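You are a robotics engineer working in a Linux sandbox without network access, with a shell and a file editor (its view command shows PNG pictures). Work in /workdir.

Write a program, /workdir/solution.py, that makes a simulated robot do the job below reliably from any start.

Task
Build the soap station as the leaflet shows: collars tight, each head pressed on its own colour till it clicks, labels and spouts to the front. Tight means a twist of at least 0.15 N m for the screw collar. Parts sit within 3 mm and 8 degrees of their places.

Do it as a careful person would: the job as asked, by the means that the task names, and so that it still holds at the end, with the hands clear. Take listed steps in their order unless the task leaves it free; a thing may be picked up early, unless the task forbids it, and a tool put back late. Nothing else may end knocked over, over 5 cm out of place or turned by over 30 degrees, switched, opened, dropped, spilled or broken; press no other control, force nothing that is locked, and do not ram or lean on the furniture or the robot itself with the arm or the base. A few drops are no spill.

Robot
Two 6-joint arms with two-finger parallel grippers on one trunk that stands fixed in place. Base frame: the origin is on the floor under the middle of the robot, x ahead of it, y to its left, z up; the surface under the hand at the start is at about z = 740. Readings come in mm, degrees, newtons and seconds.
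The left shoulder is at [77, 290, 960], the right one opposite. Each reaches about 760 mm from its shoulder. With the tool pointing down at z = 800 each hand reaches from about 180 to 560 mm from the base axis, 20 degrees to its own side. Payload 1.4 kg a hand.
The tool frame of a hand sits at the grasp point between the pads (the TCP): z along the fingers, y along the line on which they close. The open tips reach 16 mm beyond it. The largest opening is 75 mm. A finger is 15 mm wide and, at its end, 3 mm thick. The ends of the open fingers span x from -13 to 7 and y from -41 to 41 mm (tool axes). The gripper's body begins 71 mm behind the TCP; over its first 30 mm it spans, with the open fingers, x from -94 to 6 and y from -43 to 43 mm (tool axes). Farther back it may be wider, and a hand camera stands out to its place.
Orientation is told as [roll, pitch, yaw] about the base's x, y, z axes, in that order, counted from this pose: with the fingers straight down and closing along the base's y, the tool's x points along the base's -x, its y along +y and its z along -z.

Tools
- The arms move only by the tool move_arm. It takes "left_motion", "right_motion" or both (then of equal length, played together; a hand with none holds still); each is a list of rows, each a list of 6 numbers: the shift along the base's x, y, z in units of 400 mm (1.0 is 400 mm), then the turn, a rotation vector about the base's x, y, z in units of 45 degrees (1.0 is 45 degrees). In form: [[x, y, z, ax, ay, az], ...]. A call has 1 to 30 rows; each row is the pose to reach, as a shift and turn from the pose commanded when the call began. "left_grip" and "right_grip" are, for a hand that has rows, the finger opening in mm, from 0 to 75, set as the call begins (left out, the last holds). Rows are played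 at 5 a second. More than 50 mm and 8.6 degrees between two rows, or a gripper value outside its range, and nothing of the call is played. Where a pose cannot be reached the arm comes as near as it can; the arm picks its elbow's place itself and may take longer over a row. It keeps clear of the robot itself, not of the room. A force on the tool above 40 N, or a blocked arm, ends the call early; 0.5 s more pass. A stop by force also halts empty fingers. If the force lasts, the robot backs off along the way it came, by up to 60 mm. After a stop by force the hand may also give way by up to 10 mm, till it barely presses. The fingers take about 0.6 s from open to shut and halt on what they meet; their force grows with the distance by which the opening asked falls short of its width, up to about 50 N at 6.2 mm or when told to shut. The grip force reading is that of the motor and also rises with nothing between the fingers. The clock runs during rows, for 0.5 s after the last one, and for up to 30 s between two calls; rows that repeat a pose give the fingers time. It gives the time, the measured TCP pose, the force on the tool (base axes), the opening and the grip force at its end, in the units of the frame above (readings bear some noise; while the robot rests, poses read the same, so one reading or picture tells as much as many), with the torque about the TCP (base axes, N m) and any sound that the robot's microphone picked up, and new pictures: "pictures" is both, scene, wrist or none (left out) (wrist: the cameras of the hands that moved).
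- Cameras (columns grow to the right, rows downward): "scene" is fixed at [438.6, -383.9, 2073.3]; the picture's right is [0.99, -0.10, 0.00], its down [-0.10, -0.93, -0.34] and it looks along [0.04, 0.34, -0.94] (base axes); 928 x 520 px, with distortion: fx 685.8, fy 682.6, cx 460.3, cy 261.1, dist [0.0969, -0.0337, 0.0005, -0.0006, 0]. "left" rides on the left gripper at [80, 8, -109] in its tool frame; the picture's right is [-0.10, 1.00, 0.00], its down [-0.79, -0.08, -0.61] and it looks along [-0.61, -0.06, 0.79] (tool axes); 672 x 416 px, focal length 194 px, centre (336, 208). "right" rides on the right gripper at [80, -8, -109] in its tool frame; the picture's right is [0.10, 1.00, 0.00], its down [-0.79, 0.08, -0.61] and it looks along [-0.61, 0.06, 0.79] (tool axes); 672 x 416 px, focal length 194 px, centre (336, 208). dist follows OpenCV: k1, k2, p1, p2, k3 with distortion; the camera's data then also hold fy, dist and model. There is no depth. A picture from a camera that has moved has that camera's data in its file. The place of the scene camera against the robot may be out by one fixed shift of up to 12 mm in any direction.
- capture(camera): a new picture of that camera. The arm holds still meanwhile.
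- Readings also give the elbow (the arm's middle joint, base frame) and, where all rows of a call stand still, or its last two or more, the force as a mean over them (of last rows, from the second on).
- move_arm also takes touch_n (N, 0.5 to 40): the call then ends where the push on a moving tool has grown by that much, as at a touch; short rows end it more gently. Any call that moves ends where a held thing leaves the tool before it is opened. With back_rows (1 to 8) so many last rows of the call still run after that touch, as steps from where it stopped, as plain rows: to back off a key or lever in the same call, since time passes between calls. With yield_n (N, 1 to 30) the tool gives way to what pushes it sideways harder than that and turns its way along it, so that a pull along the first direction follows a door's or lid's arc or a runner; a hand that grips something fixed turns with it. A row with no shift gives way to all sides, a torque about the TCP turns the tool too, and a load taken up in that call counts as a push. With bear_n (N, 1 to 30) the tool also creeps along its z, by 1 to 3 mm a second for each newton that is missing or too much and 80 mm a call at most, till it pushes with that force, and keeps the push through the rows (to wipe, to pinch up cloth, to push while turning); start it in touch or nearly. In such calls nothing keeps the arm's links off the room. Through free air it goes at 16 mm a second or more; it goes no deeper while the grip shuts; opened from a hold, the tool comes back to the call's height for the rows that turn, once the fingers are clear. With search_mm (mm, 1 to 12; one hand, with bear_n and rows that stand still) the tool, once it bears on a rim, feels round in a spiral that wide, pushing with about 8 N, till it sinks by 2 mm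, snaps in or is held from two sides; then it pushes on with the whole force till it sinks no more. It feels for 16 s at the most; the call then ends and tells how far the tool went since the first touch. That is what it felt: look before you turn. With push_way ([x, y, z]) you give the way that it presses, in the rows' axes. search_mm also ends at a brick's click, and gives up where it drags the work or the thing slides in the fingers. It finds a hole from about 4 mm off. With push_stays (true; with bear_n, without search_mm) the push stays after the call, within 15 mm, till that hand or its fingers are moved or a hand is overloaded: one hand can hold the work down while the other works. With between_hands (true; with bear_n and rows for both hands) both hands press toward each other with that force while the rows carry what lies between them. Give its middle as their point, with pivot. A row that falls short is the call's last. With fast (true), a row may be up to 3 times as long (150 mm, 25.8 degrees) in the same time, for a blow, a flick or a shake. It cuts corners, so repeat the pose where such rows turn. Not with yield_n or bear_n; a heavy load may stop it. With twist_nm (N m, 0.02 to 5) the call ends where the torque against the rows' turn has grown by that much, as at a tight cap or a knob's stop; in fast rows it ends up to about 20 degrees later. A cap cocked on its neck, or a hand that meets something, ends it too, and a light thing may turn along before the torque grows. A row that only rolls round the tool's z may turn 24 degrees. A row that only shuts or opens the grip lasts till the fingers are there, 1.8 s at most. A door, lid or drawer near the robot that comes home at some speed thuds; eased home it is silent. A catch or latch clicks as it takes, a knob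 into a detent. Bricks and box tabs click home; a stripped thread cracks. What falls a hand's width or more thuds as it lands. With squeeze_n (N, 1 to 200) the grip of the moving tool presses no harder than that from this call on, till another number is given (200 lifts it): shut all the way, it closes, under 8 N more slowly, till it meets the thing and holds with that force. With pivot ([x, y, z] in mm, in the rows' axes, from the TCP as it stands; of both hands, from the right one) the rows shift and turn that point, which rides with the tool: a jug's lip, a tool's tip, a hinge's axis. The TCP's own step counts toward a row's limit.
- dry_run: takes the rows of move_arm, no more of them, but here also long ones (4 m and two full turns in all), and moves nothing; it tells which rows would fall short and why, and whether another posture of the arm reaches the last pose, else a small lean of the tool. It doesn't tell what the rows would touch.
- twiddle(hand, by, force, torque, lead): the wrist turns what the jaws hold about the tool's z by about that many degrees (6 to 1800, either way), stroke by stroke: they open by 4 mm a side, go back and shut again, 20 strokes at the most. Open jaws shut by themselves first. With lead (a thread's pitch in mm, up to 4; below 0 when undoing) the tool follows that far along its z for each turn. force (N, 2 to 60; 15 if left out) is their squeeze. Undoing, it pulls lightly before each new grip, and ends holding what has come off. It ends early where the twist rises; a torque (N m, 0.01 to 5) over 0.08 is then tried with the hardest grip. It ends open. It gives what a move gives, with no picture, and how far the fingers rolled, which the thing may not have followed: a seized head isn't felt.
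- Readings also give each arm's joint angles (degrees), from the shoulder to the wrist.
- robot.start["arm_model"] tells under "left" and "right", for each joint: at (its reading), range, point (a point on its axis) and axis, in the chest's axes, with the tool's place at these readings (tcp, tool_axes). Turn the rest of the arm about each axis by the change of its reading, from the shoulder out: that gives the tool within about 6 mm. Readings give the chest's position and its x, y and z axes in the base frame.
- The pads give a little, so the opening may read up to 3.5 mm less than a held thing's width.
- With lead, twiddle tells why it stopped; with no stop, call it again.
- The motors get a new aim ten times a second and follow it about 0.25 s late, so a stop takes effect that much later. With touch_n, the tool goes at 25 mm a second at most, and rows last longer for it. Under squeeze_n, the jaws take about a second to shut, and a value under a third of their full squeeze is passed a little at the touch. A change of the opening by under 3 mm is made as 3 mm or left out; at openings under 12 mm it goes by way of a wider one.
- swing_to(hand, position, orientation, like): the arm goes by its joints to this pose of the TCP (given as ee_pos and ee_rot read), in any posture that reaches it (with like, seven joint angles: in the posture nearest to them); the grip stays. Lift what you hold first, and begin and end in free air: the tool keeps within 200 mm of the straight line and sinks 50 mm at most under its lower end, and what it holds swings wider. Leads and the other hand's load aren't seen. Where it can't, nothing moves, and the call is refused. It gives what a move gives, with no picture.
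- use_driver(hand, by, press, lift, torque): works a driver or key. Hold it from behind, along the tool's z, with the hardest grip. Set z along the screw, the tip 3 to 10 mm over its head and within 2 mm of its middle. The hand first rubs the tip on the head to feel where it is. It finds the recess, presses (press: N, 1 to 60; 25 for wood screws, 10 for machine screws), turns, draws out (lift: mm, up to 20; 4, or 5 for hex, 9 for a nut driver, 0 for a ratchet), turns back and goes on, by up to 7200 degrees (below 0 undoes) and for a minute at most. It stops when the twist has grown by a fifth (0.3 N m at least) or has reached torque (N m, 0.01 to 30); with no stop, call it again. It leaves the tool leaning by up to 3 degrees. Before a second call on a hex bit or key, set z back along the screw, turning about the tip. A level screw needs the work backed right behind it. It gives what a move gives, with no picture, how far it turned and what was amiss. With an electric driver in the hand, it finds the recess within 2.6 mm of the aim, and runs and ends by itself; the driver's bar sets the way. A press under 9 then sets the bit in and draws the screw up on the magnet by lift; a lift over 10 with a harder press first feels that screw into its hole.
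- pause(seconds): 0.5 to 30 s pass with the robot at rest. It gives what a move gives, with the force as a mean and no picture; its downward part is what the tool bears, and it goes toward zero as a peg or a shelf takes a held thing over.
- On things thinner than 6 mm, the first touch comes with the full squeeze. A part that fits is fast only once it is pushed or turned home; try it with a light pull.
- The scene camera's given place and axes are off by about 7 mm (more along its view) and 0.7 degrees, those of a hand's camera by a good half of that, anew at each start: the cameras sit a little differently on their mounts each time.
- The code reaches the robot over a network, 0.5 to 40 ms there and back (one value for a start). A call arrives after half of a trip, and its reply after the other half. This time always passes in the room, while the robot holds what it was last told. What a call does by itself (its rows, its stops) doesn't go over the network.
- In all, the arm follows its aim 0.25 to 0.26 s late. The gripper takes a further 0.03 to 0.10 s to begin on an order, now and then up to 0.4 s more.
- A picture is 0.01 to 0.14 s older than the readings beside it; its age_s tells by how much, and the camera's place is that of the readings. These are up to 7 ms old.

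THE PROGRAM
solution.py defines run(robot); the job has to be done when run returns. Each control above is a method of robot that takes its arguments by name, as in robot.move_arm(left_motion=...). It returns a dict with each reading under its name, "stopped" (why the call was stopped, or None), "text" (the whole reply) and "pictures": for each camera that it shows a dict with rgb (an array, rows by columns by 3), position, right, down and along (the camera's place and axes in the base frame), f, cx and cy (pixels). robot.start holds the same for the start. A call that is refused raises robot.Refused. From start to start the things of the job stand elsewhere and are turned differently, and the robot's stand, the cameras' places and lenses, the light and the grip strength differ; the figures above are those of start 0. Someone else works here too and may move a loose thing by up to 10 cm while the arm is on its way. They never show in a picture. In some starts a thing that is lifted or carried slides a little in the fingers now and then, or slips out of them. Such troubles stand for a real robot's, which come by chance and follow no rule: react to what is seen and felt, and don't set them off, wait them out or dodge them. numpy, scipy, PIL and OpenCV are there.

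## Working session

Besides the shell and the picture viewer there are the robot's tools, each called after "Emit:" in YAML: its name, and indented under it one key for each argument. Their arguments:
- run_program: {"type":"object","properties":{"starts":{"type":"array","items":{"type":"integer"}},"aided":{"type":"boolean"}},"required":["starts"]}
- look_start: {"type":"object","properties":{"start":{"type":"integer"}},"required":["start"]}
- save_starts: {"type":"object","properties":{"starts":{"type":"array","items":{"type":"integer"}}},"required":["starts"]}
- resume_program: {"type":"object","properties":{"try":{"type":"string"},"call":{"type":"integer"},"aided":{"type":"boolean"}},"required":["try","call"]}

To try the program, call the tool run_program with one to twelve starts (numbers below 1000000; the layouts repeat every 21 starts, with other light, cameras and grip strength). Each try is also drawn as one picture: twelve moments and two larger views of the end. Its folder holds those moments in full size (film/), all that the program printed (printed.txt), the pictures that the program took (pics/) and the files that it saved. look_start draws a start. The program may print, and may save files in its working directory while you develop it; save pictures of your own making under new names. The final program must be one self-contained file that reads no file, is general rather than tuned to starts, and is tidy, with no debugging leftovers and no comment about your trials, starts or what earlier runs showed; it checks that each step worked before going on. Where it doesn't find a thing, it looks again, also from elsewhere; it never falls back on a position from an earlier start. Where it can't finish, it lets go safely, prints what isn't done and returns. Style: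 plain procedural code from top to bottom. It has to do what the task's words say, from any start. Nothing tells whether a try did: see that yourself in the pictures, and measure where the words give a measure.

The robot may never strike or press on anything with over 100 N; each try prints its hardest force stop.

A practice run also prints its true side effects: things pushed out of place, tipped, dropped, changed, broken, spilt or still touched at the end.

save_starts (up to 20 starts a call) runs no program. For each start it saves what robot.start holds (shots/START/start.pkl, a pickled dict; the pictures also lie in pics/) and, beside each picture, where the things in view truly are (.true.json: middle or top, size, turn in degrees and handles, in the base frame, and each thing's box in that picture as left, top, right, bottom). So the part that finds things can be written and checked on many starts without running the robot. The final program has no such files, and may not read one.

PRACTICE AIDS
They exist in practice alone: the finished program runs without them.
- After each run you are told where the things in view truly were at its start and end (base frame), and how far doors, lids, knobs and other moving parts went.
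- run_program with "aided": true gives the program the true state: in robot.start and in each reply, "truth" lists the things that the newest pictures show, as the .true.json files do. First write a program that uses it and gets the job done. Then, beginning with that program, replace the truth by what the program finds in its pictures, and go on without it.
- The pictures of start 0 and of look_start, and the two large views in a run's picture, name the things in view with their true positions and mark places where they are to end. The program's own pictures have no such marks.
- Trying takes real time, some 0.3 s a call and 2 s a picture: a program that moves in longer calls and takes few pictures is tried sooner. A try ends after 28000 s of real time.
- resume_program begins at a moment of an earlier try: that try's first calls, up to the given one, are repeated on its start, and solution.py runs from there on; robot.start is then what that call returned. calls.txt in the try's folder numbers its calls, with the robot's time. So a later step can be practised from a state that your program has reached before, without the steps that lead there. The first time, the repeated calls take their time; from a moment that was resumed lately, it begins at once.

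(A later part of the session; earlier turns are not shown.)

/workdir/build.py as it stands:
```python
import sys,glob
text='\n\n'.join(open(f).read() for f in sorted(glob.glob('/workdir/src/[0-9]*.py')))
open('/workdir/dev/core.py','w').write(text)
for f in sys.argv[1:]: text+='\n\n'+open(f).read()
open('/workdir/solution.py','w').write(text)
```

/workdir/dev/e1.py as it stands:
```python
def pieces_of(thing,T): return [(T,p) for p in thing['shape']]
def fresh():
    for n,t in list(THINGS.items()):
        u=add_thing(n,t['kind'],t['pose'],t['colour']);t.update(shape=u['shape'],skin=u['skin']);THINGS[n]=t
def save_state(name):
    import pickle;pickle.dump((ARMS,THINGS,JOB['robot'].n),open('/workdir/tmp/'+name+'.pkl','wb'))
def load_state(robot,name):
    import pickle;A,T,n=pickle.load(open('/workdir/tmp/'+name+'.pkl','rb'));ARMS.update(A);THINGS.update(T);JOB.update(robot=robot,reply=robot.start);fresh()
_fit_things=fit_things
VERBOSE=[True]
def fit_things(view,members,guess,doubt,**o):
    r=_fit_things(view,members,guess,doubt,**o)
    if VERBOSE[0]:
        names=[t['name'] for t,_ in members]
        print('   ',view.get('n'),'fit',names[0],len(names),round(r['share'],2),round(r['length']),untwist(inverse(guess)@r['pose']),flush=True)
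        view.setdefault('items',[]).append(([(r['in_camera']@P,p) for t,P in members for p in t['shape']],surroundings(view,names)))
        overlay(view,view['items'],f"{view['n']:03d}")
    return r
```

Emit:
run_program:
  starts: [210,212,215,217,224,229]
  aided: false

```text
start 210: the program ran to its end; ended at 1568 s after 1020 calls; force stops 5, the hardest at 44 N; side effects: none; picture: runs/038_start210/film.png
truly, at the start (base frame, mm): soap station holder middle [449.0, -71.0, 799.0], turned -24.0 degrees; locking bar middle [515.0, 106.0, 757.0], turned -63.0 degrees; soap bottle middle [257.0, 40.0, 799.0], turned 91.0 degrees; pump insert middle [710.0, 16.0, 808.0], turned -53.0 degrees; lotion bottle middle [513.0, 379.0, 799.0], turned 16.0 degrees; pump insert middle [746.0, -32.0, 808.0], turned -53.0 degrees; gel bottle middle [370.0, 293.0, 799.0], turned -35.0 degrees; pump insert middle [782.0, -80.0, 808.0], turned -53.0 degrees; screw collar middle [618.0, -55.0, 749.0], turned -68.0 degrees; pump head middle [327.0, 171.0, 749.0], turned -34.0 degrees; screw collar middle [588.0, -227.0, 749.0], turned -47.0 degrees; pump head middle [197.0, 196.0, 749.0], turned -69.0 degrees; screw collar middle [676.0, -220.0, 749.0], turned 29.0 degrees; pump head middle [181.0, 409.0, 749.0], turned 135.0 degrees; bar rest middle [515.0, 106.0, 746.0], turned -63.0 degrees
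truly, at the end (base frame, mm): soap station holder middle [442.0, -75.0, 799.0], turned -28.0 degrees; locking bar middle [441.0, -75.0, 848.0], turned -27.0 degrees; soap bottle middle [374.0, -41.0, 811.0], turned -28.0 degrees; pump insert middle [510.0, -109.0, 838.0], turned -81.0 degrees; lotion bottle middle [442.0, -75.0, 811.0], turned -27.0 degrees; pump insert middle [443.0, -75.0, 838.0], turned -56.0 degrees; gel bottle middle [509.0, -109.0, 811.0], turned -28.0 degrees; screw collar middle [374.0, -41.0, 867.0], turned 78.0 degrees; pump head middle [368.0, -52.0, 901.0], turned -28.0 degrees; screw collar middle [509.0, -109.0, 867.0], turned -68.0 degrees; pump head middle [436.0, -87.0, 901.0], turned -28.0 degrees; screw collar middle [442.0, -75.0, 867.0], turned 21.0 degrees; pump head middle [506.0, -122.0, 901.0], turned -17.0 degrees; kitchen roll middle [410.0, 834.0, 855.0], turned -45.0 degrees
Trouble: the teal head does not click
Trouble: the teal head does not click
Trouble: the teal head does not click
Trouble: the teal head does not click
Trouble: the teal head does not show on its stem
Trouble: the teal head does not show on its stem
Trouble: the fingers missed the teal head
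Trouble: the teal head does not click
Not done: the head for the teal pocket could not be fitted, and the steps after it are left

start 212: the program ran to its end; ended at 1361 s after 888 calls; force stops 0; side effects: none; picture: runs/038_start212/film.png
truly, at the start (base frame, mm): soap station holder middle [461.0, 8.0, 799.0], turned 93.0 degrees; locking bar middle [596.0, 44.0, 757.0], turned -101.0 degrees; soap bottle middle [611.0, 235.0, 799.0], turned 56.0 degrees; pump insert middle [625.0, -264.0, 808.0], turned -116.0 degrees; lotion bottle middle [693.0, 243.0, 799.0], turned 170.0 degrees; pump insert middle [599.0, -318.0, 808.0], turned -116.0 degrees; gel bottle middle [453.0, 460.0, 799.0], turned 162.0 degrees; pump insert middle [573.0, -372.0, 808.0], turned -116.0 degrees; screw collar middle [486.0, -169.0, 749.0], turned -99.0 degrees; pump head middle [385.0, 201.0, 749.0], turned -134.0 degrees; screw collar middle [385.0, -306.0, 749.0], turned -86.0 degrees; pump head middle [378.0, 276.0, 749.0], turned -93.0 degrees; screw collar middle [414.0, -370.0, 749.0], turned -118.0 degrees; pump head middle [481.0, 273.0, 749.0], turned -100.0 degrees; pump holder middle [599.0, -318.0, 790.0], turned -116.0 degrees
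truly, at the end (base frame, mm): soap station holder middle [462.0, 8.0, 799.0], turned 93.0 degrees; locking bar middle [462.0, 8.0, 848.0], turned -87.0 degrees; soap bottle middle [467.0, -67.0, 811.0], turned 93.0 degrees; pump insert middle [461.0, 7.0, 838.0], turned -119.0 degrees; lotion bottle middle [462.0, 8.0, 811.0], turned 93.0 degrees; pump insert middle [457.0, 83.0, 838.0], turned -116.0 degrees; gel bottle middle [457.0, 83.0, 811.0], turned 93.0 degrees; pump insert middle [466.0, -67.0, 838.0], turned -112.0 degrees; screw collar middle [462.0, 8.0, 867.0], turned -117.0 degrees; pump head middle [480.0, -67.0, 901.0], turned 93.0 degrees; screw collar middle [457.0, 83.0, 867.0], turned -91.0 degrees; pump head middle [475.0, 8.0, 901.0], turned 93.0 degrees; screw collar middle [467.0, -67.0, 867.0], turned -124.0 degrees; pump head middle [470.0, 83.0, 901.0], turned 93.0 degrees; pump holder middle [599.0, -318.0, 790.0], turned -116.0 degrees

start 215: the program ran to its end; ended at 1385 s after 942 calls; force stops 0; side effects: none; picture: runs/038_start215/film.png
truly, at the start (base frame, mm): soap station holder middle [499.0, 78.0, 799.0], turned -80.0 degrees; locking bar middle [627.0, 79.0, 757.0], turned -90.0 degrees; soap bottle middle [672.0, 453.0, 799.0], turned -29.0 degrees; pump insert middle [578.0, -143.0, 808.0], turned -64.0 degrees; lotion bottle middle [283.0, 185.0, 799.0], turned 85.0 degrees; pump insert middle [604.0, -197.0, 808.0], turned -64.0 degrees; gel bottle middle [700.0, 293.0, 799.0], turned 2.0 degrees; pump insert middle [631.0, -251.0, 808.0], turned -64.0 degrees; screw collar middle [385.0, -80.0, 749.0], turned 86.0 degrees; pump head middle [561.0, 286.0, 749.0], turned 103.0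 degrees; screw collar middle [482.0, -148.0, 749.0], turned -112.0 degrees; pump head middle [496.0, 341.0, 749.0], turned -97.0 degrees; screw collar middle [385.0, -211.0, 749.0], turned -98.0 degrees; pump head middle [522.0, 414.0, 749.0], turned -8.0 degrees
truly, at the end (base frame, mm): soap station holder middle [499.0, 78.0, 799.0], turned -80.0 degrees; locking bar middle [500.0, 78.0, 848.0], turned -80.0 degrees; soap bottle middle [487.0, 152.0, 811.0], turned -80.0 degrees; pump insert middle [499.0, 78.0, 838.0], turned -52.0 degrees; lotion bottle middle [499.0, 78.0, 811.0], turned -80.0 degrees; pump insert middle [511.0, 3.0, 838.0], turned -55.0 degrees; gel bottle middle [511.0, 4.0, 811.0], turned -80.0 degrees; pump insert middle [488.0, 152.0, 838.0], turned -59.0 degrees; screw collar middle [511.0, 4.0, 867.0], turned 70.0 degrees; pump head middle [474.0, 150.0, 901.0], turned -81.0 degrees; screw collar middle [487.0, 152.0, 867.0], turned -125.0 degrees; pump head middle [486.0, 76.0, 901.0], turned -81.0 degrees; screw collar middle [499.0, 78.0, 867.0], turned -109.0 degrees; pump head middle [498.0, 1.0, 901.0], turned -80.0 degrees; pump holder middle [604.0, -197.0, 790.0], turned -64.0 degrees

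start 217: the program ran to its end; ended at 1290 s after 852 calls; force stops 0; side effects: none; picture: runs/038_start217/film.png
truly, at the start (base frame, mm): soap station holder middle [458.0, 59.0, 799.0], turned -81.0 degrees; locking bar middle [674.0, 44.0, 757.0], turned -83.0 degrees; soap bottle middle [759.0, 354.0, 799.0], turned -152.0 degrees; pump insert middle [664.0, -204.0, 808.0], turned -76.0 degrees; lotion bottle middle [664.0, 246.0, 799.0], turned 89.0 degrees; pump insert middle [678.0, -262.0, 808.0], turned -76.0 degrees; gel bottle middle [464.0, 463.0, 799.0], turned -90.0 degrees; pump insert middle [693.0, -320.0, 808.0], turned -76.0 degrees; screw collar middle [571.0, -134.0, 749.0], turned 141.0 degrees; pump head middle [526.0, 244.0, 749.0], turned -120.0 degrees; screw collar middle [549.0, -192.0, 749.0], turned -88.0 degrees; pump head middle [406.0, 356.0, 749.0], turned -133.0 degrees; screw collar middle [434.0, -306.0, 749.0], turned -143.0 degrees; pump head middle [537.0, 349.0, 749.0], turned -110.0 degrees
truly, at the end (base frame, mm): soap station holder middle [458.0, 59.0, 799.0], turned -81.0 degrees; locking bar middle [458.0, 59.0, 848.0], turned -82.0 degrees; soap bottle middle [447.0, 133.0, 811.0], turned -81.0 degrees; lotion bottle middle [458.0, 59.0, 811.0], turned -81.0 degrees; pump insert middle [448.0, 133.0, 838.0], turned -60.0 degrees; gel bottle middle [469.0, -15.0, 811.0], turned -81.0 degrees; pump insert middle [469.0, -14.0, 838.0], turned -70.0 degrees; screw collar middle [458.0, 59.0, 867.0], turned 123.0 degrees; pump head middle [434.0, 131.0, 901.0], turned -81.0 degrees; screw collar middle [447.0, 133.0, 867.0], turned -106.0 degrees; pump head middle [445.0, 57.0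, 901.0], turned -81.0 degrees; screw collar middle [469.0, -15.0, 867.0], turned -150.0 degrees; pump head middle [456.0, -17.0, 901.0], turned -81.0 degrees

start 224: the program ran to its end; ended at 1473 s after 943 calls; force stops 0; side effects: none; picture: runs/038_start224/film.png
truly, at the start (base frame, mm): soap station holder middle [434.0, 115.0, 799.0], turned 90.0 degrees; locking bar middle [627.0, 158.0, 757.0], turned -100.0 degrees; soap bottle middle [365.0, 313.0, 799.0], turned 132.0 degrees; pump insert middle [682.0, -120.0, 808.0], turned -114.0 degrees; lotion bottle middle [621.0, 523.0, 799.0], turned 134.0 degrees; pump insert middle [658.0, -175.0, 808.0], turned -114.0 degrees; gel bottle middle [565.0, 375.0, 799.0], turned 99.0 degrees; pump insert middle [633.0, -229.0, 808.0], turned -114.0 degrees; screw collar middle [462.0, -71.0, 749.0], turned -125.0 degrees; pump head middle [451.0, 310.0, 749.0], turned -106.0 degrees; screw collar middle [359.0, -60.0, 749.0], turned -88.0 degrees; pump head middle [479.0, 390.0, 749.0], turned -84.0 degrees; screw collar middle [345.0, -148.0, 749.0], turned -73.0 degrees; pump head middle [447.0, 497.0, 749.0], turned -26.0 degrees; bar rest middle [627.0, 158.0, 746.0], turned -100.0 degrees
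truly, at the end (base frame, mm): soap station holder middle [434.0, 115.0, 799.0], turned 90.0 degrees; locking bar middle [434.0, 115.0, 848.0], turned 90.0 degrees; soap bottle middle [435.0, 39.0, 811.0], turned 90.0 degrees; pump insert middle [436.0, 39.0, 838.0], turned -101.0 degrees; lotion bottle middle [435.0, 115.0, 811.0], turned 89.0 degrees; pump insert middle [434.0, 116.0, 838.0], turned 150.0 degrees; gel bottle middle [435.0, 189.0, 811.0], turned 90.0 degrees; pump insert middle [434.0, 189.0, 838.0], turned -111.0 degrees; screw collar middle [435.0, 39.0, 867.0], turned -152.0 degrees; pump head middle [449.0, 39.0, 901.0], turned 89.0 degrees; screw collar middle [435.0, 189.0, 867.0], turned -111.0 degrees; pump head middle [448.0, 115.0, 901.0], turned 90.0 degrees; screw collar middle [435.0, 115.0, 867.0], turned 109.0 degrees; pump head middle [448.0, 189.0, 901.0], turned 90.0 degrees
Trouble: the bar slipped out of the fingers

start 229: the program ran to its end; ended at 1380 s after 889 calls; force stops 0; side effects: none; picture: runs/038_start229/film.png
truly, at the start (base frame, mm): soap station holder middle [351.0, 23.0, 799.0], turned -36.0 degrees; locking bar middle [576.0, 154.0, 757.0], turned -20.0 degrees; soap bottle middle [355.0, 371.0, 799.0], turned -50.0 degrees; pump insert middle [756.0, 52.0, 808.0], turned -78.0 degrees; lotion bottle middle [424.0, 310.0, 799.0], turned 72.0 degrees; pump insert middle [768.0, -7.0, 808.0], turned -78.0 degrees; gel bottle middle [448.0, 403.0, 799.0], turned 130.0 degrees; pump insert middle [781.0, -65.0, 808.0], turned -78.0 degrees; screw collar middle [587.0, -53.0, 749.0], turned 1.0 degrees; pump head middle [345.0, 196.0, 749.0], turned -63.0 degrees; screw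 collar middle [564.0, -167.0, 749.0], turned -51.0 degrees; pump head middle [311.0, 280.0, 749.0], turned 87.0 degrees; screw collar middle [609.0, -264.0, 749.0], turned 114.0 degrees; pump head middle [245.0, 445.0, 749.0], turned -30.0 degrees; bar rest middle [576.0, 154.0, 746.0], turned -20.0 degrees; soap station leaflet middle [739.0, 349.0, 873.0], turned -40.0 degrees
truly, at the end (base frame, mm): soap station holder middle [351.0, 23.0, 799.0], turned -36.0 degrees; locking bar middle [352.0, 22.0, 848.0], turned -36.0 degrees; soap bottle middle [291.0, 66.0, 811.0], turned -36.0 degrees; pump insert middle [413.0, -22.0, 838.0], turned -67.0 degrees; lotion bottle middle [352.0, 23.0, 811.0], turned -36.0 degrees; gel bottle middle [412.0, -22.0, 811.0], turned -37.0 degrees; pump insert middle [352.0, 23.0, 838.0], turned -95.0 degrees; screw collar middle [291.0, 66.0, 867.0], turned -2.0 degrees; pump head middle [283.0, 55.0, 901.0], turned -36.0 degrees; screw collar middle [412.0, -22.0, 867.0], turned -70.0 degrees; pump head middle [344.0, 12.0, 901.0], turned -36.0 degrees; screw collar middle [352.0, 23.0, 867.0], turned 110.0 degrees; pump head middle [405.0, -32.0, 901.0], turned -36.0 degrees; kitchen roll middle [410.0, 834.0, 855.0], turned -45.0 degrees
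Trouble: the collar 3 is no longer where it was
```

```bash
cd /workdir; ls runs/038_start210 | head; ls runs/038_start210/pics | wc -l; wc -l runs/038_start210/calls.txt; grep -n -i -E "force|snap|stopp" runs/038_start210/calls.txt | tail -30 | cut -c1-250; tail -5 runs/038_start210/calls.txt | cut -c1-300; cat tmp/rd.py; cat dev/e2.py | head -120
```

```text
calls.txt
film
film.png
pics
printed.txt
solution.py
264
1020 runs/038_start210/calls.txt
1016 1558.2 s move_arm
1017 1560.2 s move_arm
1018 1561.9 s move_arm
1019 1563.2 s move_arm
1020 1567.6 s move_arm
import sys;sys.path.insert(0,'/workdir/dev')
from log import load
import numpy as np
np.set_printoptions(precision=1,suppress=True,linewidth=170)
run,a,b=sys.argv[1],int(sys.argv[2]),int(sys.argv[3])
for c in load('runs/'+run,rgb=False)[a:b+1]:
    r=c[3];print(c[0],c[1],{k:(len(v) if isinstance(v,list) else v) for k,v in c[2].items()},r.get('stopped') or '',r.get('heard') or '')
    for h in('left','right'):
        if h+'_ee_pos' in r and (h+'_motion' in c[2]): print('   ',r['time_s'],r[h+'_ee_pos'],r[h+'_ee_rot'],r[h+'_joint angles'],r[h+'_contact_force'],r[h+'_torque'],r[h+'_opening'],'last row',np.array(c[2][h+'_motion'][-1])*[400,400,400,45,45,45])
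    for p in r['pictures'].values(): print('     pic age',p.get('age_s'),p['position'])
# development wrappers: logging, snapshots, resuming
import pickle,json,glob
RESUME=json.load(open('/workdir/tmp/resume.json')) if os.path.exists('/workdir/tmp/resume.json') else {}
_print=print;LOGF=[None]
def print(*a,**k):
    if LOGF[0] is None: LOGF[0]=open('log.txt','a')
    k.pop('flush',None);_print(*a,file=LOGF[0],flush=True,**k)
    if isinstance(a[0],str) and a[0].startswith(('Trouble','Not done')) or 'END' in map(str,a[1:2]): _print(N() if 'robot' in JOB else '',*a,flush=True)
def N(): return JOB['robot'].n+JOB.get('n0',0)
def truth_of(kind_name,near=None):
    ts=[t for t in JOB.get('truth',[]) if kind_name in t['name']]
    return min(ts,key=lambda t:np.linalg.norm(np.subtract(t['centre'],near))) if ts else None
TN=dict(bottle='bottle',bar='locking bar',insert='pump insert',collar='collar',head='pump head')
_look=look
def look(hand):
    moves=[]
    for _ in range(5):
        before, JOB['reply'] = read_pose(hand), JOB['robot'].pause(seconds=0.5);moves.append(round(apart(before,read_pose(hand)),1))
        if moves[-1]<1.2: break
    if len(moves)>1: print(f'    {N()} SWING',moves)
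    pic=JOB['robot'].capture(camera=hand);v=make_view(hand,pic['pictures'][hand]);v['n']=N()
    if 'truth' in pic:
        JOB['truth']=pic['truth'];h=truth_of('station holder',(0,0,0))
        if h: JOB['H']=shift(*h['centre'][:2],740)@turn('z',h['yaw'])
        th=JOB.get('part')
        if th and 'H' in JOB and not JOB.get('quiet'):
            t=truth_of(TN[th['kind']],tool(hand)[:3,3])
            if t: print(f"    {N()} TRUE {t['name']} on holder",moved(inverse(JOB['H']),t['centre'])[:2],'foot',t['foot_top_z'][0]-740,'yaw',round(wrapped(t['yaw']-heading(JOB['H']))),'tilt',t['tilt'],flush=True)
    return v
_send=send
def send(hand,commands,may_stop=False,**o):
    try: return _send(hand,commands,may_stop,**o)
    finally:
        r=JOB['reply']
        if JOB.get('loud') or r['stopped'] or r.get('heard') or 'out of reach' in r['text']:
            T=true_pose(hand,backward(hand,inverse(shoulder(hand))@ARMS[hand]['command'])[0],ARMS[hand]['errors']);p=tool(hand)
            print(f"      {N()} z {p[2,3]-740:.1f} lag",-shortfall(hand,T)[3:]+ARMS[hand]['trim'][3:],'yaw',round(as_polar(hand,p)[3]),'F',r[hand+'_contact_force'],'Mz',r[hand+'_torque'][2],'op',r[hand+'_opening'],r['stopped'] or '',r.get('heard') or '','OOR' if 'out of reach' in r['text'] else '',flush=True)
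def traced(name,loud=None,quiet=None,show=lambda *a:''):
    f=globals()[name]
    def g(*a,**k):
        old=JOB.get('loud'),JOB.get('quiet'),VERBOSE[0];t0=time.process_time()
        if loud is not None: JOB['loud']=loud
        if quiet is not None: JOB['quiet']=quiet;VERBOSE[0]=not quiet
        print(f'{N()} {name}',show(*a),flush=True)
        try: return f(*a,**k)
        finally: JOB['loud'],JOB['quiet'],VERBOSE[0]=old
    globals()[name]=g
def _show_take(hand,thing,grip):
    JOB['part']=thing;return f"{hand} {thing['name']} w{grip['width']} {as_polar(hand,thing['pose']@grip['pose'])} in thing {as_polar('left',shoulder('left')@shift(300)@grip['pose'])[3:]}"
traced('take',show=_show_take);traced('survey',quiet=True);traced('search',quiet=True,show=lambda t:t['name']);traced('take_stock',quiet=True)
traced('lower',loud=True);traced('push_down',loud=True);traced('press',show=lambda t,s:t['name']);traced('tighten',loud=True);traced('line_up',loud=False,show=lambda h,s:as_polar(h,THINGS['holder']['pose']@s@ARMS[h]['grasp']));traced('check');traced('set_down');traced('let_go',loud=False)
traced('make_sure_of_front',quiet=True,show=lambda t,v:t['name']);traced('check_label',quiet=True)
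_see_station=see_station
def see_station(view,*a):
    st,d=_see_station(view,*a)
    if view['held']:
        P=inverse(st)@camera(view)@inverse(view['grasp']@ARMS[view['hand']]['mount']);msg=''
        th=THINGS[view['held']];t=truth_of(TN[th['kind']],tool(view['hand'])[:3,3]) if 'H' in JOB else None
        if t:
            c=corners_of(th['shape']);e=moved(P,(c.min(0)+c.max(0))/2)-moved(inverse(JOB['H']),t['centre'])
            a=heading(inverse(st)@tool(view['hand'])@DOWN);msg=f"ERR {th['kind']} {moved(turn('z',-a),e)} lean {as_polar(view['hand'],tool(view['hand']))[4]:.0f}"
        print('    EST',view['held'],P[:3,3],round(heading(P),1),msg)
    return st,d
_see_held=see_held
def see_held(view,*a):
    s=_see_held(view,*a)
    print('    HELD z',round((tool(view['hand'])@inverse(view['grasp']))[2,3]-740,1),'sunk',round(s,1));return s
_recover=recover
def recover():
    if JOB.get('saved')==N(): return _recover()
    JOB['saved']=N();pickle.dump((ARMS,THINGS,{},JOB['places']),open(f'state_{N():04d}.pkl','wb'));print(N(),'state',round(JOB['reply']['time_s']),'s cpu',round(time.process_time()),flush=True)
    _recover()
_run=run
def run(robot):
    robot=Log(robot)
    if RESUME and robot.start['time_s']>1:
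        A,T,R,P=pickle.load(open(f"/workdir/{RESUME['try']}/state_{RESUME['call']:04d}.pkl",'rb'));ARMS.update(A);THINGS.update(T)
        for a in A.values(): a.setdefault('shut',False)
        for t in T.values():
            for k,v in dict(tried=[],seen=True,fast=True,clicked=False,turned=0,votes=np.array([9.,0,0,0])).items(): t.setdefault(k,v)
        JOB.update(robot=robot,reply=robot.start,places=P,n0=RESUME['call']);fresh()
        global survey,begin
        survey=lambda:None;begin=lambda r:None
    if 'EXPERIMENT' in globals(): return EXPERIMENT(robot)
    _run(robot);print(N(),'END',round(JOB['reply']['time_s']),'s; fitted',len(group(THINGS['holder']))-1)
```

View /workdir/runs/038_start210/film.png

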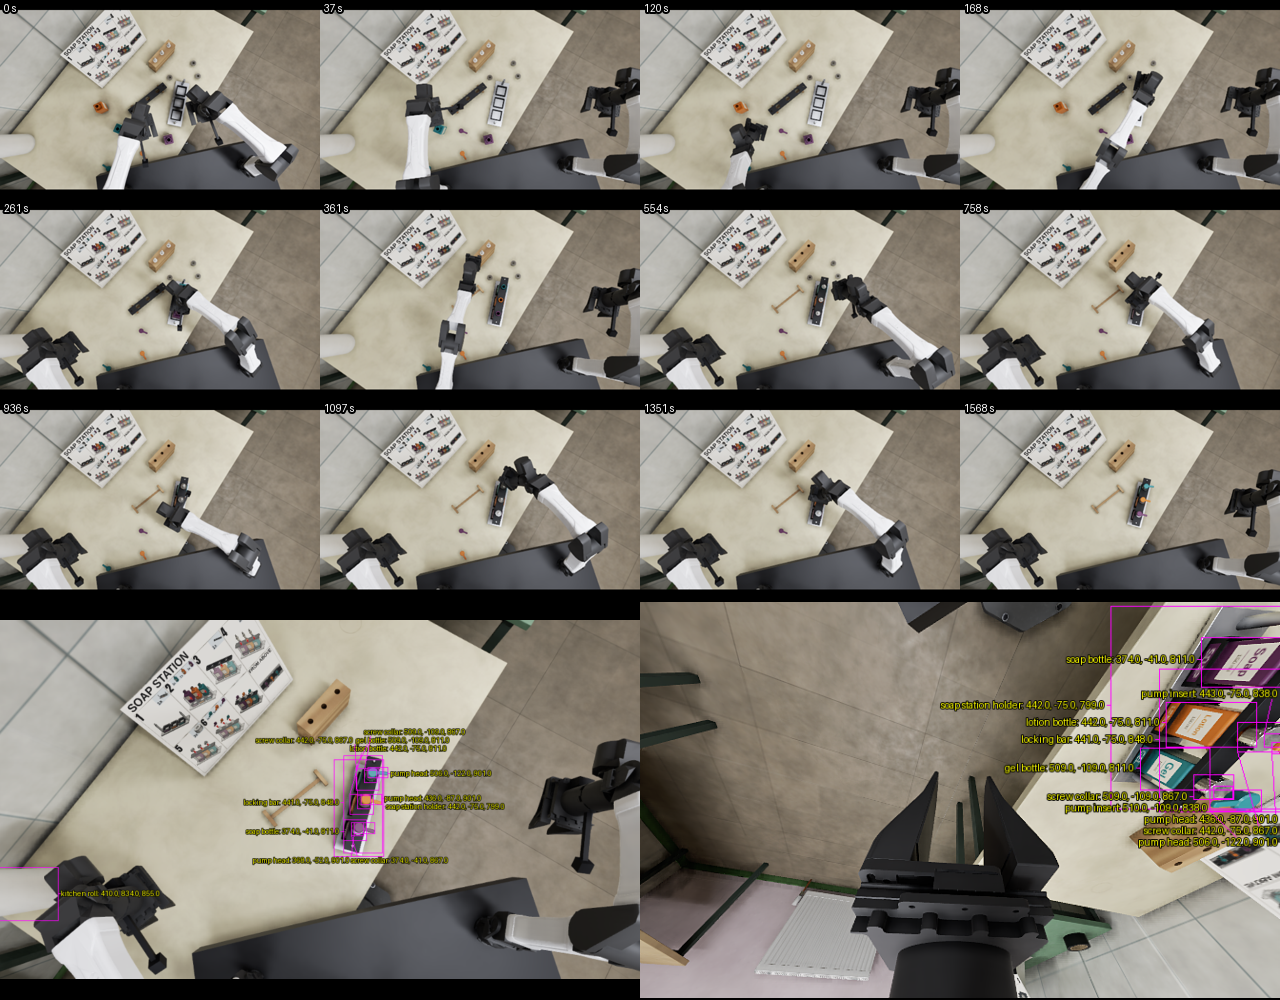

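```bash
cd /workdir; ls runs/038_start210/pics | grep png | tail -60 | tr '\n' ' '; echo; cat dev/m.py | head -30; grep -n capture runs/038_start210/calls.txt | tail -50 | awk '{printf "%s:%s ", $1,$2}'; python build.py dev/aid.py dev/e1.py dev/e2.py; ls tmp/resume.json
```

```text
372_right.png 376_right.png 395_right.png 399_right.png 404_right.png 411_right.png 418_right.png 422_right.png 426_right.png 441_right.png 445_right.png 448_right.png 501_right.png 504_right.png 512_right.png 516_right.png 519_right.png 534_right.png 538_right.png 542_right.png 588_right.png 594_left.png 601_left.png 605_left.png 608_left.png 625_left.png 629_left.png 634_right.png 693_right.png 703_left.png 710_left.png 714_left.png 719_left.png 738_right.png 745_right.png 749_right.png 753_right.png 766_right.png 770_right.png 773_right.png 803_right.png 832_right.png 860_right.png 888_left.png 895_left.png 899_left.png 902_left.png 915_left.png 920_left.png 925_right.png 947_right.png 950_right.png 957_right.png 964_right.png 971_right.png 975_right.png 978_right.png 991_right.png 996_right.png 999_right.png 
#!/usr/bin/env python3
"montage: m.py out cols scale files..."
import sys,cv2,numpy as np,os
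def montage(ims,cols,out,scale=1,labels=None):
    ims=[cv2.resize(i,None,fx=scale,fy=scale,interpolation=cv2.INTER_CUBIC if scale>1 else cv2.INTER_AREA) if scale!=1 else i.copy() for i in ims]
    H=max(i.shape[0] for i in ims);W=max(i.shape[1] for i in ims)
    rows=-(-len(ims)//cols);M=np.zeros((rows*H,cols*W,3),np.uint8)
    for k,i in enumerate(ims):
        if labels: cv2.putText(i,str(labels[k]),(4,18),0,.55,(0,0,255),2)
        M[k//cols*H:k//cols*H+i.shape[0],k%cols*W:k%cols*W+i.shape[1]]=i
    cv2.imwrite(out,M)
if __name__=='__main__':
    f=sys.argv[4:]
    montage([cv2.imread(x) for x in f],int(sys.argv[2]),sys.argv[1],float(sys.argv[3]),[os.path.basename(x)[:-4] for x in f])
def plot(series,title,xr,yr,size=(420,300)):
    W,H=size;im=np.full((H,W,3),255,np.uint8)
    P=lambda x,y:(int((x-xr[0])/(xr[1]-xr[0])*W),int(H-(y-yr[0])/(yr[1]-yr[0])*H))
    for k in np.linspace(*yr,9): cv2.line(im,P(xr[0],k),P(xr[1],k),(220,220,220));cv2.putText(im,f'{k:.2f}',P(xr[0],k),0,.35,(0,0,0))
    for k in np.linspace(*xr,9): cv2.line(im,P(k,yr[0]),P(k,yr[1]),(220,220,220));cv2.putText(im,f'{k:.1f}',(P(k,0)[0],H-3),0,.35,(0,0,0))
    for xs,ys,c in series:
        for x,y in zip(xs,ys): cv2.circle(im,P(x,y),2,c,-1)
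    cv2.putText(im,title,(60,18),0,.5,(0,0,0));cv2.rectangle(im,(0,0),(W-1,H-1),(0,0,0));return im
487:487:747.7 491:491:752.4 494:494:758.9 539:539:837.8 544:544:852.2 551:551:860.3 555:555:865.5 558:558:870.1 574:574:889.9 578:578:894.3 583:583:907.7 640:640:1009.0 650:650:1022.4 657:657:1030.8 661:661:1035.6 665:665:1043.4 684:684:1079.4 691:691:1087.4 695:695:1092.0 698:698:1097.7 711:711:1113.6 715:715:1119.0 718:718:1122.4 747:747:1163.7 776:776:1206.2 803:803:1243.3 830:830:1283.6 837:837:1292.3 841:841:1297.0 844:844:1302.2 857:857:1318.3 862:862:1324.1 867:867:1337.3 888:888:1366.5 891:891:1372.6 898:898:1380.6 905:905:1388.5 912:912:1396.3 916:916:1400.9 919:919:1405.1 932:932:1421.0 936:936:1425.5 939:939:1428.8 961:961:1459.0 966:966:1471.6 969:969:1474.1 975:975:1490.3 978:978:1492.9 982:982:1503.8 994:994:1527.6 ls: cannot access 'tmp/resume.json': No such file or directory
```

Emit:
run_program:
  starts: [210]
  aided: true

```text
start 210: the program ran to its end; ended at 2171 s after 1472 calls; force stops 0; side effects: none; picture: runs/039_start210/film.png
truly, at the start (base frame, mm): soap station holder middle [449.0, -71.0, 799.0], turned -24.0 degrees; locking bar middle [515.0, 106.0, 757.0], turned -63.0 degrees; soap bottle middle [257.0, 40.0, 799.0], turned 91.0 degrees; pump insert middle [710.0, 16.0, 808.0], turned -53.0 degrees; lotion bottle middle [513.0, 379.0, 799.0], turned 16.0 degrees; pump insert middle [746.0, -32.0, 808.0], turned -53.0 degrees; gel bottle middle [370.0, 293.0, 799.0], turned -35.0 degrees; pump insert middle [782.0, -80.0, 808.0], turned -53.0 degrees; screw collar middle [618.0, -55.0, 749.0], turned -68.0 degrees; pump head middle [327.0, 171.0, 749.0], turned -34.0 degrees; screw collar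 middle [588.0, -227.0, 749.0], turned -47.0 degrees; pump head middle [197.0, 196.0, 749.0], turned -69.0 degrees; screw collar middle [676.0, -220.0, 749.0], turned 29.0 degrees; pump head middle [181.0, 409.0, 749.0], turned 135.0 degrees; bar rest middle [515.0, 106.0, 746.0], turned -63.0 degrees
truly, at the end (base frame, mm): soap station holder middle [449.0, -71.0, 799.0], turned -24.0 degrees; locking bar middle [449.0, -71.0, 848.0], turned -24.0 degrees; soap bottle middle [381.0, -41.0, 811.0], turned -24.0 degrees; pump insert middle [517.0, -102.0, 838.0], turned -89.0 degrees; lotion bottle middle [489.0, 13.0, 769.0], turned -26.0 degrees; pump insert middle [446.0, -64.0, 811.0], turned -90.0 degrees; gel bottle middle [517.0, -102.0, 811.0], turned -24.0 degrees; pump insert middle [380.0, -41.0, 838.0], turned -65.0 degrees; screw collar middle [381.0, -41.0, 867.0], turned -96.0 degrees; pump head middle [327.0, 171.0, 749.0], turned -34.0 degrees; screw collar middle [517.0, -102.0, 867.0], turned 166.0 degrees; pump head middle [197.0, 196.0, 749.0], turned -69.0 degrees; screw collar middle [443.0, 132.0, 749.0], turned -30.0 degrees; pump head middle [181.0, 409.0, 749.0], turned 135.0 degrees; kitchen roll middle [410.0, 834.0, 855.0], turned -45.0 degrees
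347 Trouble: the bar does not sit right
353 Trouble: the bar is no longer where it was
590 Trouble: the bar does not go in
774 Trouble: the bar does not go in
815 Trouble: the holder is no longer where it was
1255 Trouble: the fingers missed the collar 2
1281 Trouble: the fingers missed the collar 2
1292 Trouble: the fingers missed the collar 2
1303 Trouble: the fingers missed the collar 2
1311 Trouble: the left hand was stopped: stopped in row 5 (left hand): the arm was blocked (hand on something outside); the commanded pose is now the measured one
1322 Trouble: the right hand was stopped: stopped in row 4 (right hand): the arm was blocked (hand on something outside); the commanded pose is now the measured one
1436 Trouble: the fingers missed the collar 2
1447 Trouble: the fingers missed the collar 2
1458 Trouble: the fingers missed the collar 2
1469 Trouble: the fingers missed the collar 2
1470 Not done: the collar for the orange pocket could not be fitted, and the steps after it are left
1472 1472 END 2171 s; fitted 10
```

```bash
cd /workdir; cat tmp/lg.sh; tmp/lg.sh 039_start210 170 620 | cut -c1-200 | head -150
```

```text
#!/bin/bash
# lg.sh run from to : log lines between two call numbers, without the step-by-step lines unless LOUD=1
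awk -v a=$2 -v b=$3 -v loud=${LOUD:-0} '{ if ($1 ~ /^[0-9]+$/) n=$1; if (n>=a && n<=b && (loud==1 || $2!="z" || $0 ~ /stopped|snap|thud|OOR/)) print substr($0,1,170)}' runs/$1/log.txt
    175 TRUE soap bottle on holder [-75.6   0.3] foot 12.0 yaw 0 tilt 1
    175 fit purple bottle 1 0.33 72 [ 0.1 -0.3  0.2  0.2  0.1  0.4]
    175 fit purple bottle 1 0.33 72 [ 0.1 -0.3  0.2  0.2  0.1  0.4]
    175 fit purple bottle 1 0.33 72 [  0.    9.4   0.3 -11.   -0.1   1.9]
    175 fit purple bottle 1 0.22 84 [-0.1 -4.3 -0.9  4.4 -0.3 -1.4]
    175 fit purple bottle 1 0.09 59 [ 0.1 -2.1 -2.5  1.5  0.1  5.5]
    175 fit purple bottle 1 0.08 99 [ 0.1  0.7  2.1 -0.3 -0.2 -4.8]
    175 fit purple bottle 1 0.23 75 [ 0.   1.9  0.3 -2.7  0.1  6.4]
    175 fit purple bottle 1 0.13 62 [-0.3  2.5  2.3 -3.9 -0.8 -3.7]
    175 fit purple bottle 1 0.33 73 [-0.  -8.8 -0.5  8.8  0.   8.7]
    175 fit purple bottle 1 0.09 54 [-0.1  1.4  2.2 -3.  -0.2  1. ]
    175 fit purple bottle 1 0.04 97 [ 0.4 -0.2  0.2 -0.4  0.4  3.7]
    175 fit purple bottle 1 0.16 61 [ 0.5 -0.1  1.5 -1.1  0.6  0.6]
    175 fit purple bottle 1 0.11 58 [ 0.1  0.2  2.3 -1.6  0.1  2.5]
    175 fit purple bottle 1 0.14 63 [ 0.5 -7.1  0.7  7.   0.6 -1.5]
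    175 fit purple bottle 1 0.11 57 [ 0.2 -0.8  4.2  0.3 -0.2  1.7]
    175 fit purple bottle 1 0.1 83 [-0.7 -2.4 -0.1  2.1 -0.3  1.3]
    175 fit purple bottle 1 0.14 65 [-0.   1.6 -0.6 -2.8  0.1  5.4]
    175 fit purple bottle 1 0.09 53 [-0.   3.9  0.6 -5.6  0.1 -0.3]
    175 fit purple bottle 1 0.13 66 [-0.1 -4.1 -1.1  2.9 -0.   5.1]
    175 fit purple bottle 1 0.09 55 [ 0.  -0.8 -1.6  0.6  0.1 -0.7]
    175 fit purple bottle 1 0.07 81 [ 0.1  1.1  0.2 -2.   0.3  6.2]
175 let_go 
177 state 282 s cpu 37
177 check 
    179 TRUE soap bottle on holder [-76.1   1.2] foot 12.0 yaw 0 tilt 0
    179 fit holder 4 0.48 378 [ 0.4 -0.2 -0.2 -0.7  0.1  0.3]
    179 fit purple bottle 1 0.56 67 [-0.  -0.6  1.   0.4  0.3  0.4]
179 check_label 
179 state 283 s cpu 37
179 take left bar w42 [-22.8 494.4 765.5 -40.   30.    0. ] in thing [-180.   30.    0.]
    183 TRUE locking bar on holder [-11.7 188.5] foot 12.0 yaw -39 tilt 0
183 take_stock 
    183 fit bar 1 0.6 166 [ 0.1  0.2 -0.   2.1  0.1 -1.5]
    190 TRUE locking bar on holder [-11.7 188.5] foot 12.0 yaw -39 tilt 0
    190 fit bar 1 0.6 157 [ 0.2  0.1  0.1  1.5 -1.1 -0.2]
    194 TRUE locking bar on holder [-14.8 188.2] foot 51.0 yaw -39 tilt 1
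    194 fit bar 1 0.87 145 [ 0.3  0.2 -0.1 -0.3  0.4  0.3]
194 line_up [-43.5 534.9 855.   18.8  29.7   0.6]
    197 TRUE locking bar on holder [-0.4 40.3] foot 141.0 yaw -1 tilt 1
    197 fit bar 1 0.7 137 [-0.3 -0.1 -0.   0.1  0.  -0. ]
    197 fit holder 4 0.5 154 [-0.9 -0.8 -0.3  0.5 -3.4  0.4]
    EST bar [  0.4  40.1 143.6] 179.9 ERR bar [ 0.9 -0.3  1. ] lean 30
    201 TRUE locking bar on holder [ -2.2 -39.3] foot 143.0 yaw -1 tilt 1
    201 fit bar 1 0.75 135 [ 0.4  0.2 -0.  -0.1  0.   0.1]
    201 fit holder 4 0.45 153 [ 0.5  0.  -0.2 -0.8 -0.1  0.8]
    EST bar [  0.1 -39.1 142.6] 179.9 ERR bar [2.3 0.3 0. ] lean 30
    205 TRUE locking bar on holder [-5.1 -3.4] foot 135.0 yaw -1 tilt 1
    205 fit bar 1 0.73 143 [ 0.  -0.2 -0.   0.1  0.  -0.2]
    205 fit holder 4 0.39 42 [ 0.1 -0.   0.   0.8  2.8  0.1]
    EST bar [ -2.8  -3.  135.6] -179.8 ERR bar [2.3 0.4 0. ] lean 30
206 lower 
    221 TRUE locking bar on holder [ 0.4 -0.9] foot 115.0 yaw -1 tilt 1
    221 fit bar 1 0.59 113 [-3.9  1.5  0.2 -2.3 -0.6  3.3]
222 line_up [-43.6 532.9 852.1  20.9  28.3  -3.7]
    225 TRUE locking bar on holder [-4.9 40.5] foot 133.0 yaw 0 tilt 4
    225 fit bar 1 0.74 141 [ 3.4 -1.4 -0.2  2.3  0.8 -3.1]
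    225 fit holder 4 0.49 154 [-0.9 -1.  -0.2  1.2 -2.9  0.3]
    EST bar [ -4.2  40.3 140.4] -179.7 ERR bar [1.  0.  0.8] lean 28
    229 TRUE locking bar on holder [ -0.9 -39.8] foot 143.0 yaw -1 tilt 1
    229 fit bar 1 0.76 139 [ 0.5  0.2 -0.   0.   0.   0.2]
    229 fit holder 4 0.45 155 [ 0.7  0.2 -0.4 -1.4 -0.2  0.4]
    EST bar [  2.  -39.4 144. ] -180.0 ERR bar [2.8 0.5 0.5] lean 31
    233 TRUE locking bar on holder [-4.2 -2.9] foot 133.0 yaw -1 tilt 1
    233 fit bar 1 0.68 147 [-0.   0.2  0.  -0.1  0.   0.1]
    233 fit holder 4 0.4 43 [ 0.1 -0.1  0.   1.9  2.7 -0. ]
    EST bar [ -2.6  -2.5 134.9] -179.8 ERR bar [1.6 0.5 0.4] lean 30
234 lower 
    249 TRUE locking bar on holder [ 1.3 -0.5] foot 118.0 yaw -1 tilt 1
    249 fit bar 1 0.7 114 [-0.5  0.   0.  -0.6 -0.1  0.6]
250 line_up [-43.6 534.4 854.3  19.2  29.5   0. ]
    253 TRUE locking bar on holder [-1.8 40.8] foot 138.0 yaw 0 tilt 1
    253 fit bar 1 0.75 138 [ 0.3 -0.6 -0.   0.7  0.1 -0.9]
    253 fit holder 4 0.51 155 [-0.8 -0.6 -0.5  1.  -3.  -0. ]
    EST bar [ -2.6  41.  142.5] -179.2 ERR bar [-0.7  0.1  0.9] lean 29
    257 TRUE locking bar on holder [ -1.4 -41.1] foot 142.0 yaw -1 tilt 0
    257 fit bar 1 0.73 139 [ 0.5  0.3 -0.  -0.1  0.   0.2]
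    257 fit holder 4 0.48 160 [ 0.5  0.  -0.2 -0.6 -0.2  0.3]
    EST bar [  0.1 -40.3 143.2] 180.0 ERR bar [1.5 0.9 0.6] lean 30
    261 TRUE locking bar on holder [-2.8 -3.5] foot 135.0 yaw -1 tilt 1
    261 fit bar 1 0.72 146 [-0.1 -0.1 -0.  -0.   0.  -0.2]
    261 fit holder 4 0.41 45 [ 0.1  0.   0.   0.8  2.2 -0.1]
    EST bar [ -2.4  -2.3 136.3] -179.9 ERR bar [0.5 1.1 0.8] lean 30
262 lower 
    274 TRUE locking bar on holder [-1.8 -0.8] foot 119.0 yaw -1 tilt 3
    274 fit bar 1 0.83 109 [-0.5 -3.4  0.   0.5 -0.1  0.4]
275 line_up [-43.6 534.6 854.6  19.1  33.4   0.2]
    278 TRUE locking bar on holder [-3.1 41.3] foot 141.0 yaw 0 tilt 1
    278 fit bar 1 0.75 124 [-0.1  0.2  0.  -0.  -0.   0.3]
    278 fit holder 4 0.55 141 [-0.8 -0.4 -0.5  0.5 -2.7 -0.6]
    EST bar [ -3.3  41.5 144.5] -179.1 ERR bar [-0.2  0.1  1. ] lean 33
    282 SWING [1.5, 0.0]
    283 TRUE locking bar on holder [ -1.8 -40.2] foot 138.0 yaw -1 tilt 1
    283 fit bar 1 0.77 121 [ 0.3 -0.1 -0.   0.1  0.  -0. ]
    283 fit holder 4 0.51 148 [ 0.6 -0.1 -0.  -0.4 -0.4  0.9]
    EST bar [ -0.7 -39.8 141.2] 179.8 ERR bar [1.1 0.5 0.7] lean 33
    287 TRUE locking bar on holder [-3.2 -2.5] foot 133.0 yaw -1 tilt 1
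    287 fit bar 1 0.77 126 [-0.1  0.1  0.  -0.1  0.  -0. ]
    287 fit holder 4 0.34 38 [ 0.1 -0.  -0.   0.7  2.4  0. ]
    EST bar [ -2.8  -2.5 134.8] -179.7 ERR bar [0.5 0.  0.3] lean 33
288 lower 
    302 TRUE locking bar on holder [ 1.7 -1.4] foot 118.0 yaw -1 tilt 0
    302 fit bar 1 0.71 112 [-0.3  0.   0.  -1.1 -0.1  0.2]
303 line_up [-43.6 533.6 854.2  19.3  33.2  -0. ]
    306 TRUE locking bar on holder [-1.8 40.8] foot 141.0 yaw 0 tilt 1
    306 fit bar 1 0.74 121 [ 0.1 -0.   0.   1.1  0.  -0.1]
    306 fit holder 4 0.55 141 [-0.8 -0.5 -0.4  1.  -2.1 -0.7]
    EST bar [ -2.7  40.8 145.2] -179.2 ERR bar [-0.9 -0.1  1.7] lean 33
    310 TRUE locking bar on holder [ -1.8 -40.2] foot 139.0 yaw -1 tilt 1
    310 fit bar 1 0.78 122 [ 0.4 -0.1 -0.   0.1  0.  -0.1]
    310 fit holder 4 0.52 146 [ 0.5 -0.1 -0.2 -0.8 -0.7  0.9]
    EST bar [ -0.8 -39.4 141.6] 179.8 ERR bar [1.1 0.9 1.1] lean 33
    314 TRUE locking bar on holder [-4.2 -2.9] foot 131.0 yaw -1 tilt 1
    314 fit bar 1 0.71 125 [-0.2  0.2  0.  -0.2 -0.   0.2]
    314 fit holder 4 0.23 37 [ 0.1 -0.   0.1  0.2  2.6  0.2]
    EST bar [ -3.   -2.  133.9] -179.8 ERR bar [1.2 0.9 1.3] lean 33
315 lower 
    329 TRUE locking bar on holder [-0.4  0.9] foot 104.0 yaw -1 tilt 3
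    329 fit bar 1 0.36 108 [-1.6 -0.3 -0.8 -1.3  0.9  4.2]
    329 fit bar 1 0.36 108 [-1.6 -0.3 -0.8 -1.3  0.9  4.2]
    329 fit bar 1 0.26 113 [ 1.6 -0.1 -4.  -1.6  0.9  2.7]
    329 fit bar 1 0.35 72 [-2.1  0.6  1.7  0.2 -0.2 -0.7]
    329 fit bar 1 0.11 66 [ 2.6 -5.1  4.4  0.2  0.3  0.8]
    329 fit bar 1 0.0 0 [ 0. -0.  0. -0. -0.  0.]
    329 fit bar 1 0.35 114 [-2.9  2.8 -2.  -0.2 -0.8  7. ]
    329 fit bar 1 0.22 64 [-3.3 -2.7 -0.1  0.5 -0.4 -3. ]
    329 fit bar 1 0.71 99 [-9.   6.6  0.4 -0.6 -0.4 11.4]
    329 fit bar 1 0.18 69 [-2.3 -6.3  6.8  0.4  0.   3.5]
    329 fit bar 1 0.08 55 [ 1.5  0.5 -1.  -0.1  0.2  0.9]
    329 fit bar 1 0.11 75 [ 6.1  2.2 -0.1  0.1  0.4  8.9]
    329 fit bar 1 0.31 44 [-3.4 -0.2  1.  -0.  -0.3  1.6]
    329 fit bar 1 0.37 105 [-0.8  6.9 -0.2 -0.2 -0.  18.5]
    329 fit bar 1 0.16 41 [ 1.8  0.8  1.4  0.8  0.2 -9.3]
    329 fit bar 1 0.4 70 [-0.9 16.4  0.2 -0.7 -0.1 17.4]
    329 fit bar 1 0.0 0 [ 0.  0.  0. -0. -0.  0.]
    329 fit bar 1 0.37 34 [-3.7  3.7  1.  -0.4 -0.4  3.1]
    329 fit bar 1 0.02 57 [ 0.6  0.4  3.7 -0.1  0.1 -0.4]
    329 fit bar 1 0.39 32 [-3.8 -5.6  0.5  0.8 -0.4 -3. ]
    329 fit bar 1 0.06 61 [-1.4  1.   0.2 -2.5 -0.6  2.6]
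329 let_go 
331 state 474 s cpu 46
331 check 
    333 TRUE locking bar on holder [-0.4  0.9] foot 102.0 yaw -1 tilt 4
    333 fit holder 5 0.34 300 [-1.6  0.2 -0.2 -3.  -4.8  2.6]
    333 fit bar 1 0.74 129 [ 0.2 -2.8 -0.7 -0.8 -1.7  8.1]
    336 TRUE locking bar on holder [-0.4  0.9] foot 102.0 yaw -1 tilt 4
    336 fit holder 5 0.39 312 [ 0.1 -0.2 -0.  -3.8 -1.5  3.6]
    336 fit bar 1 0.71 119 [-0.3 -5.6 -0.4  2.2  0.4 13. ]
    341 TRUE locking bar on holder [-0.4  0.9] foot 102.0 yaw -1 tilt 4
    341 fit holder 5 0.42 788 [ 0.8 -0.3 -0.  -0.7 -0.4  0. ]
```

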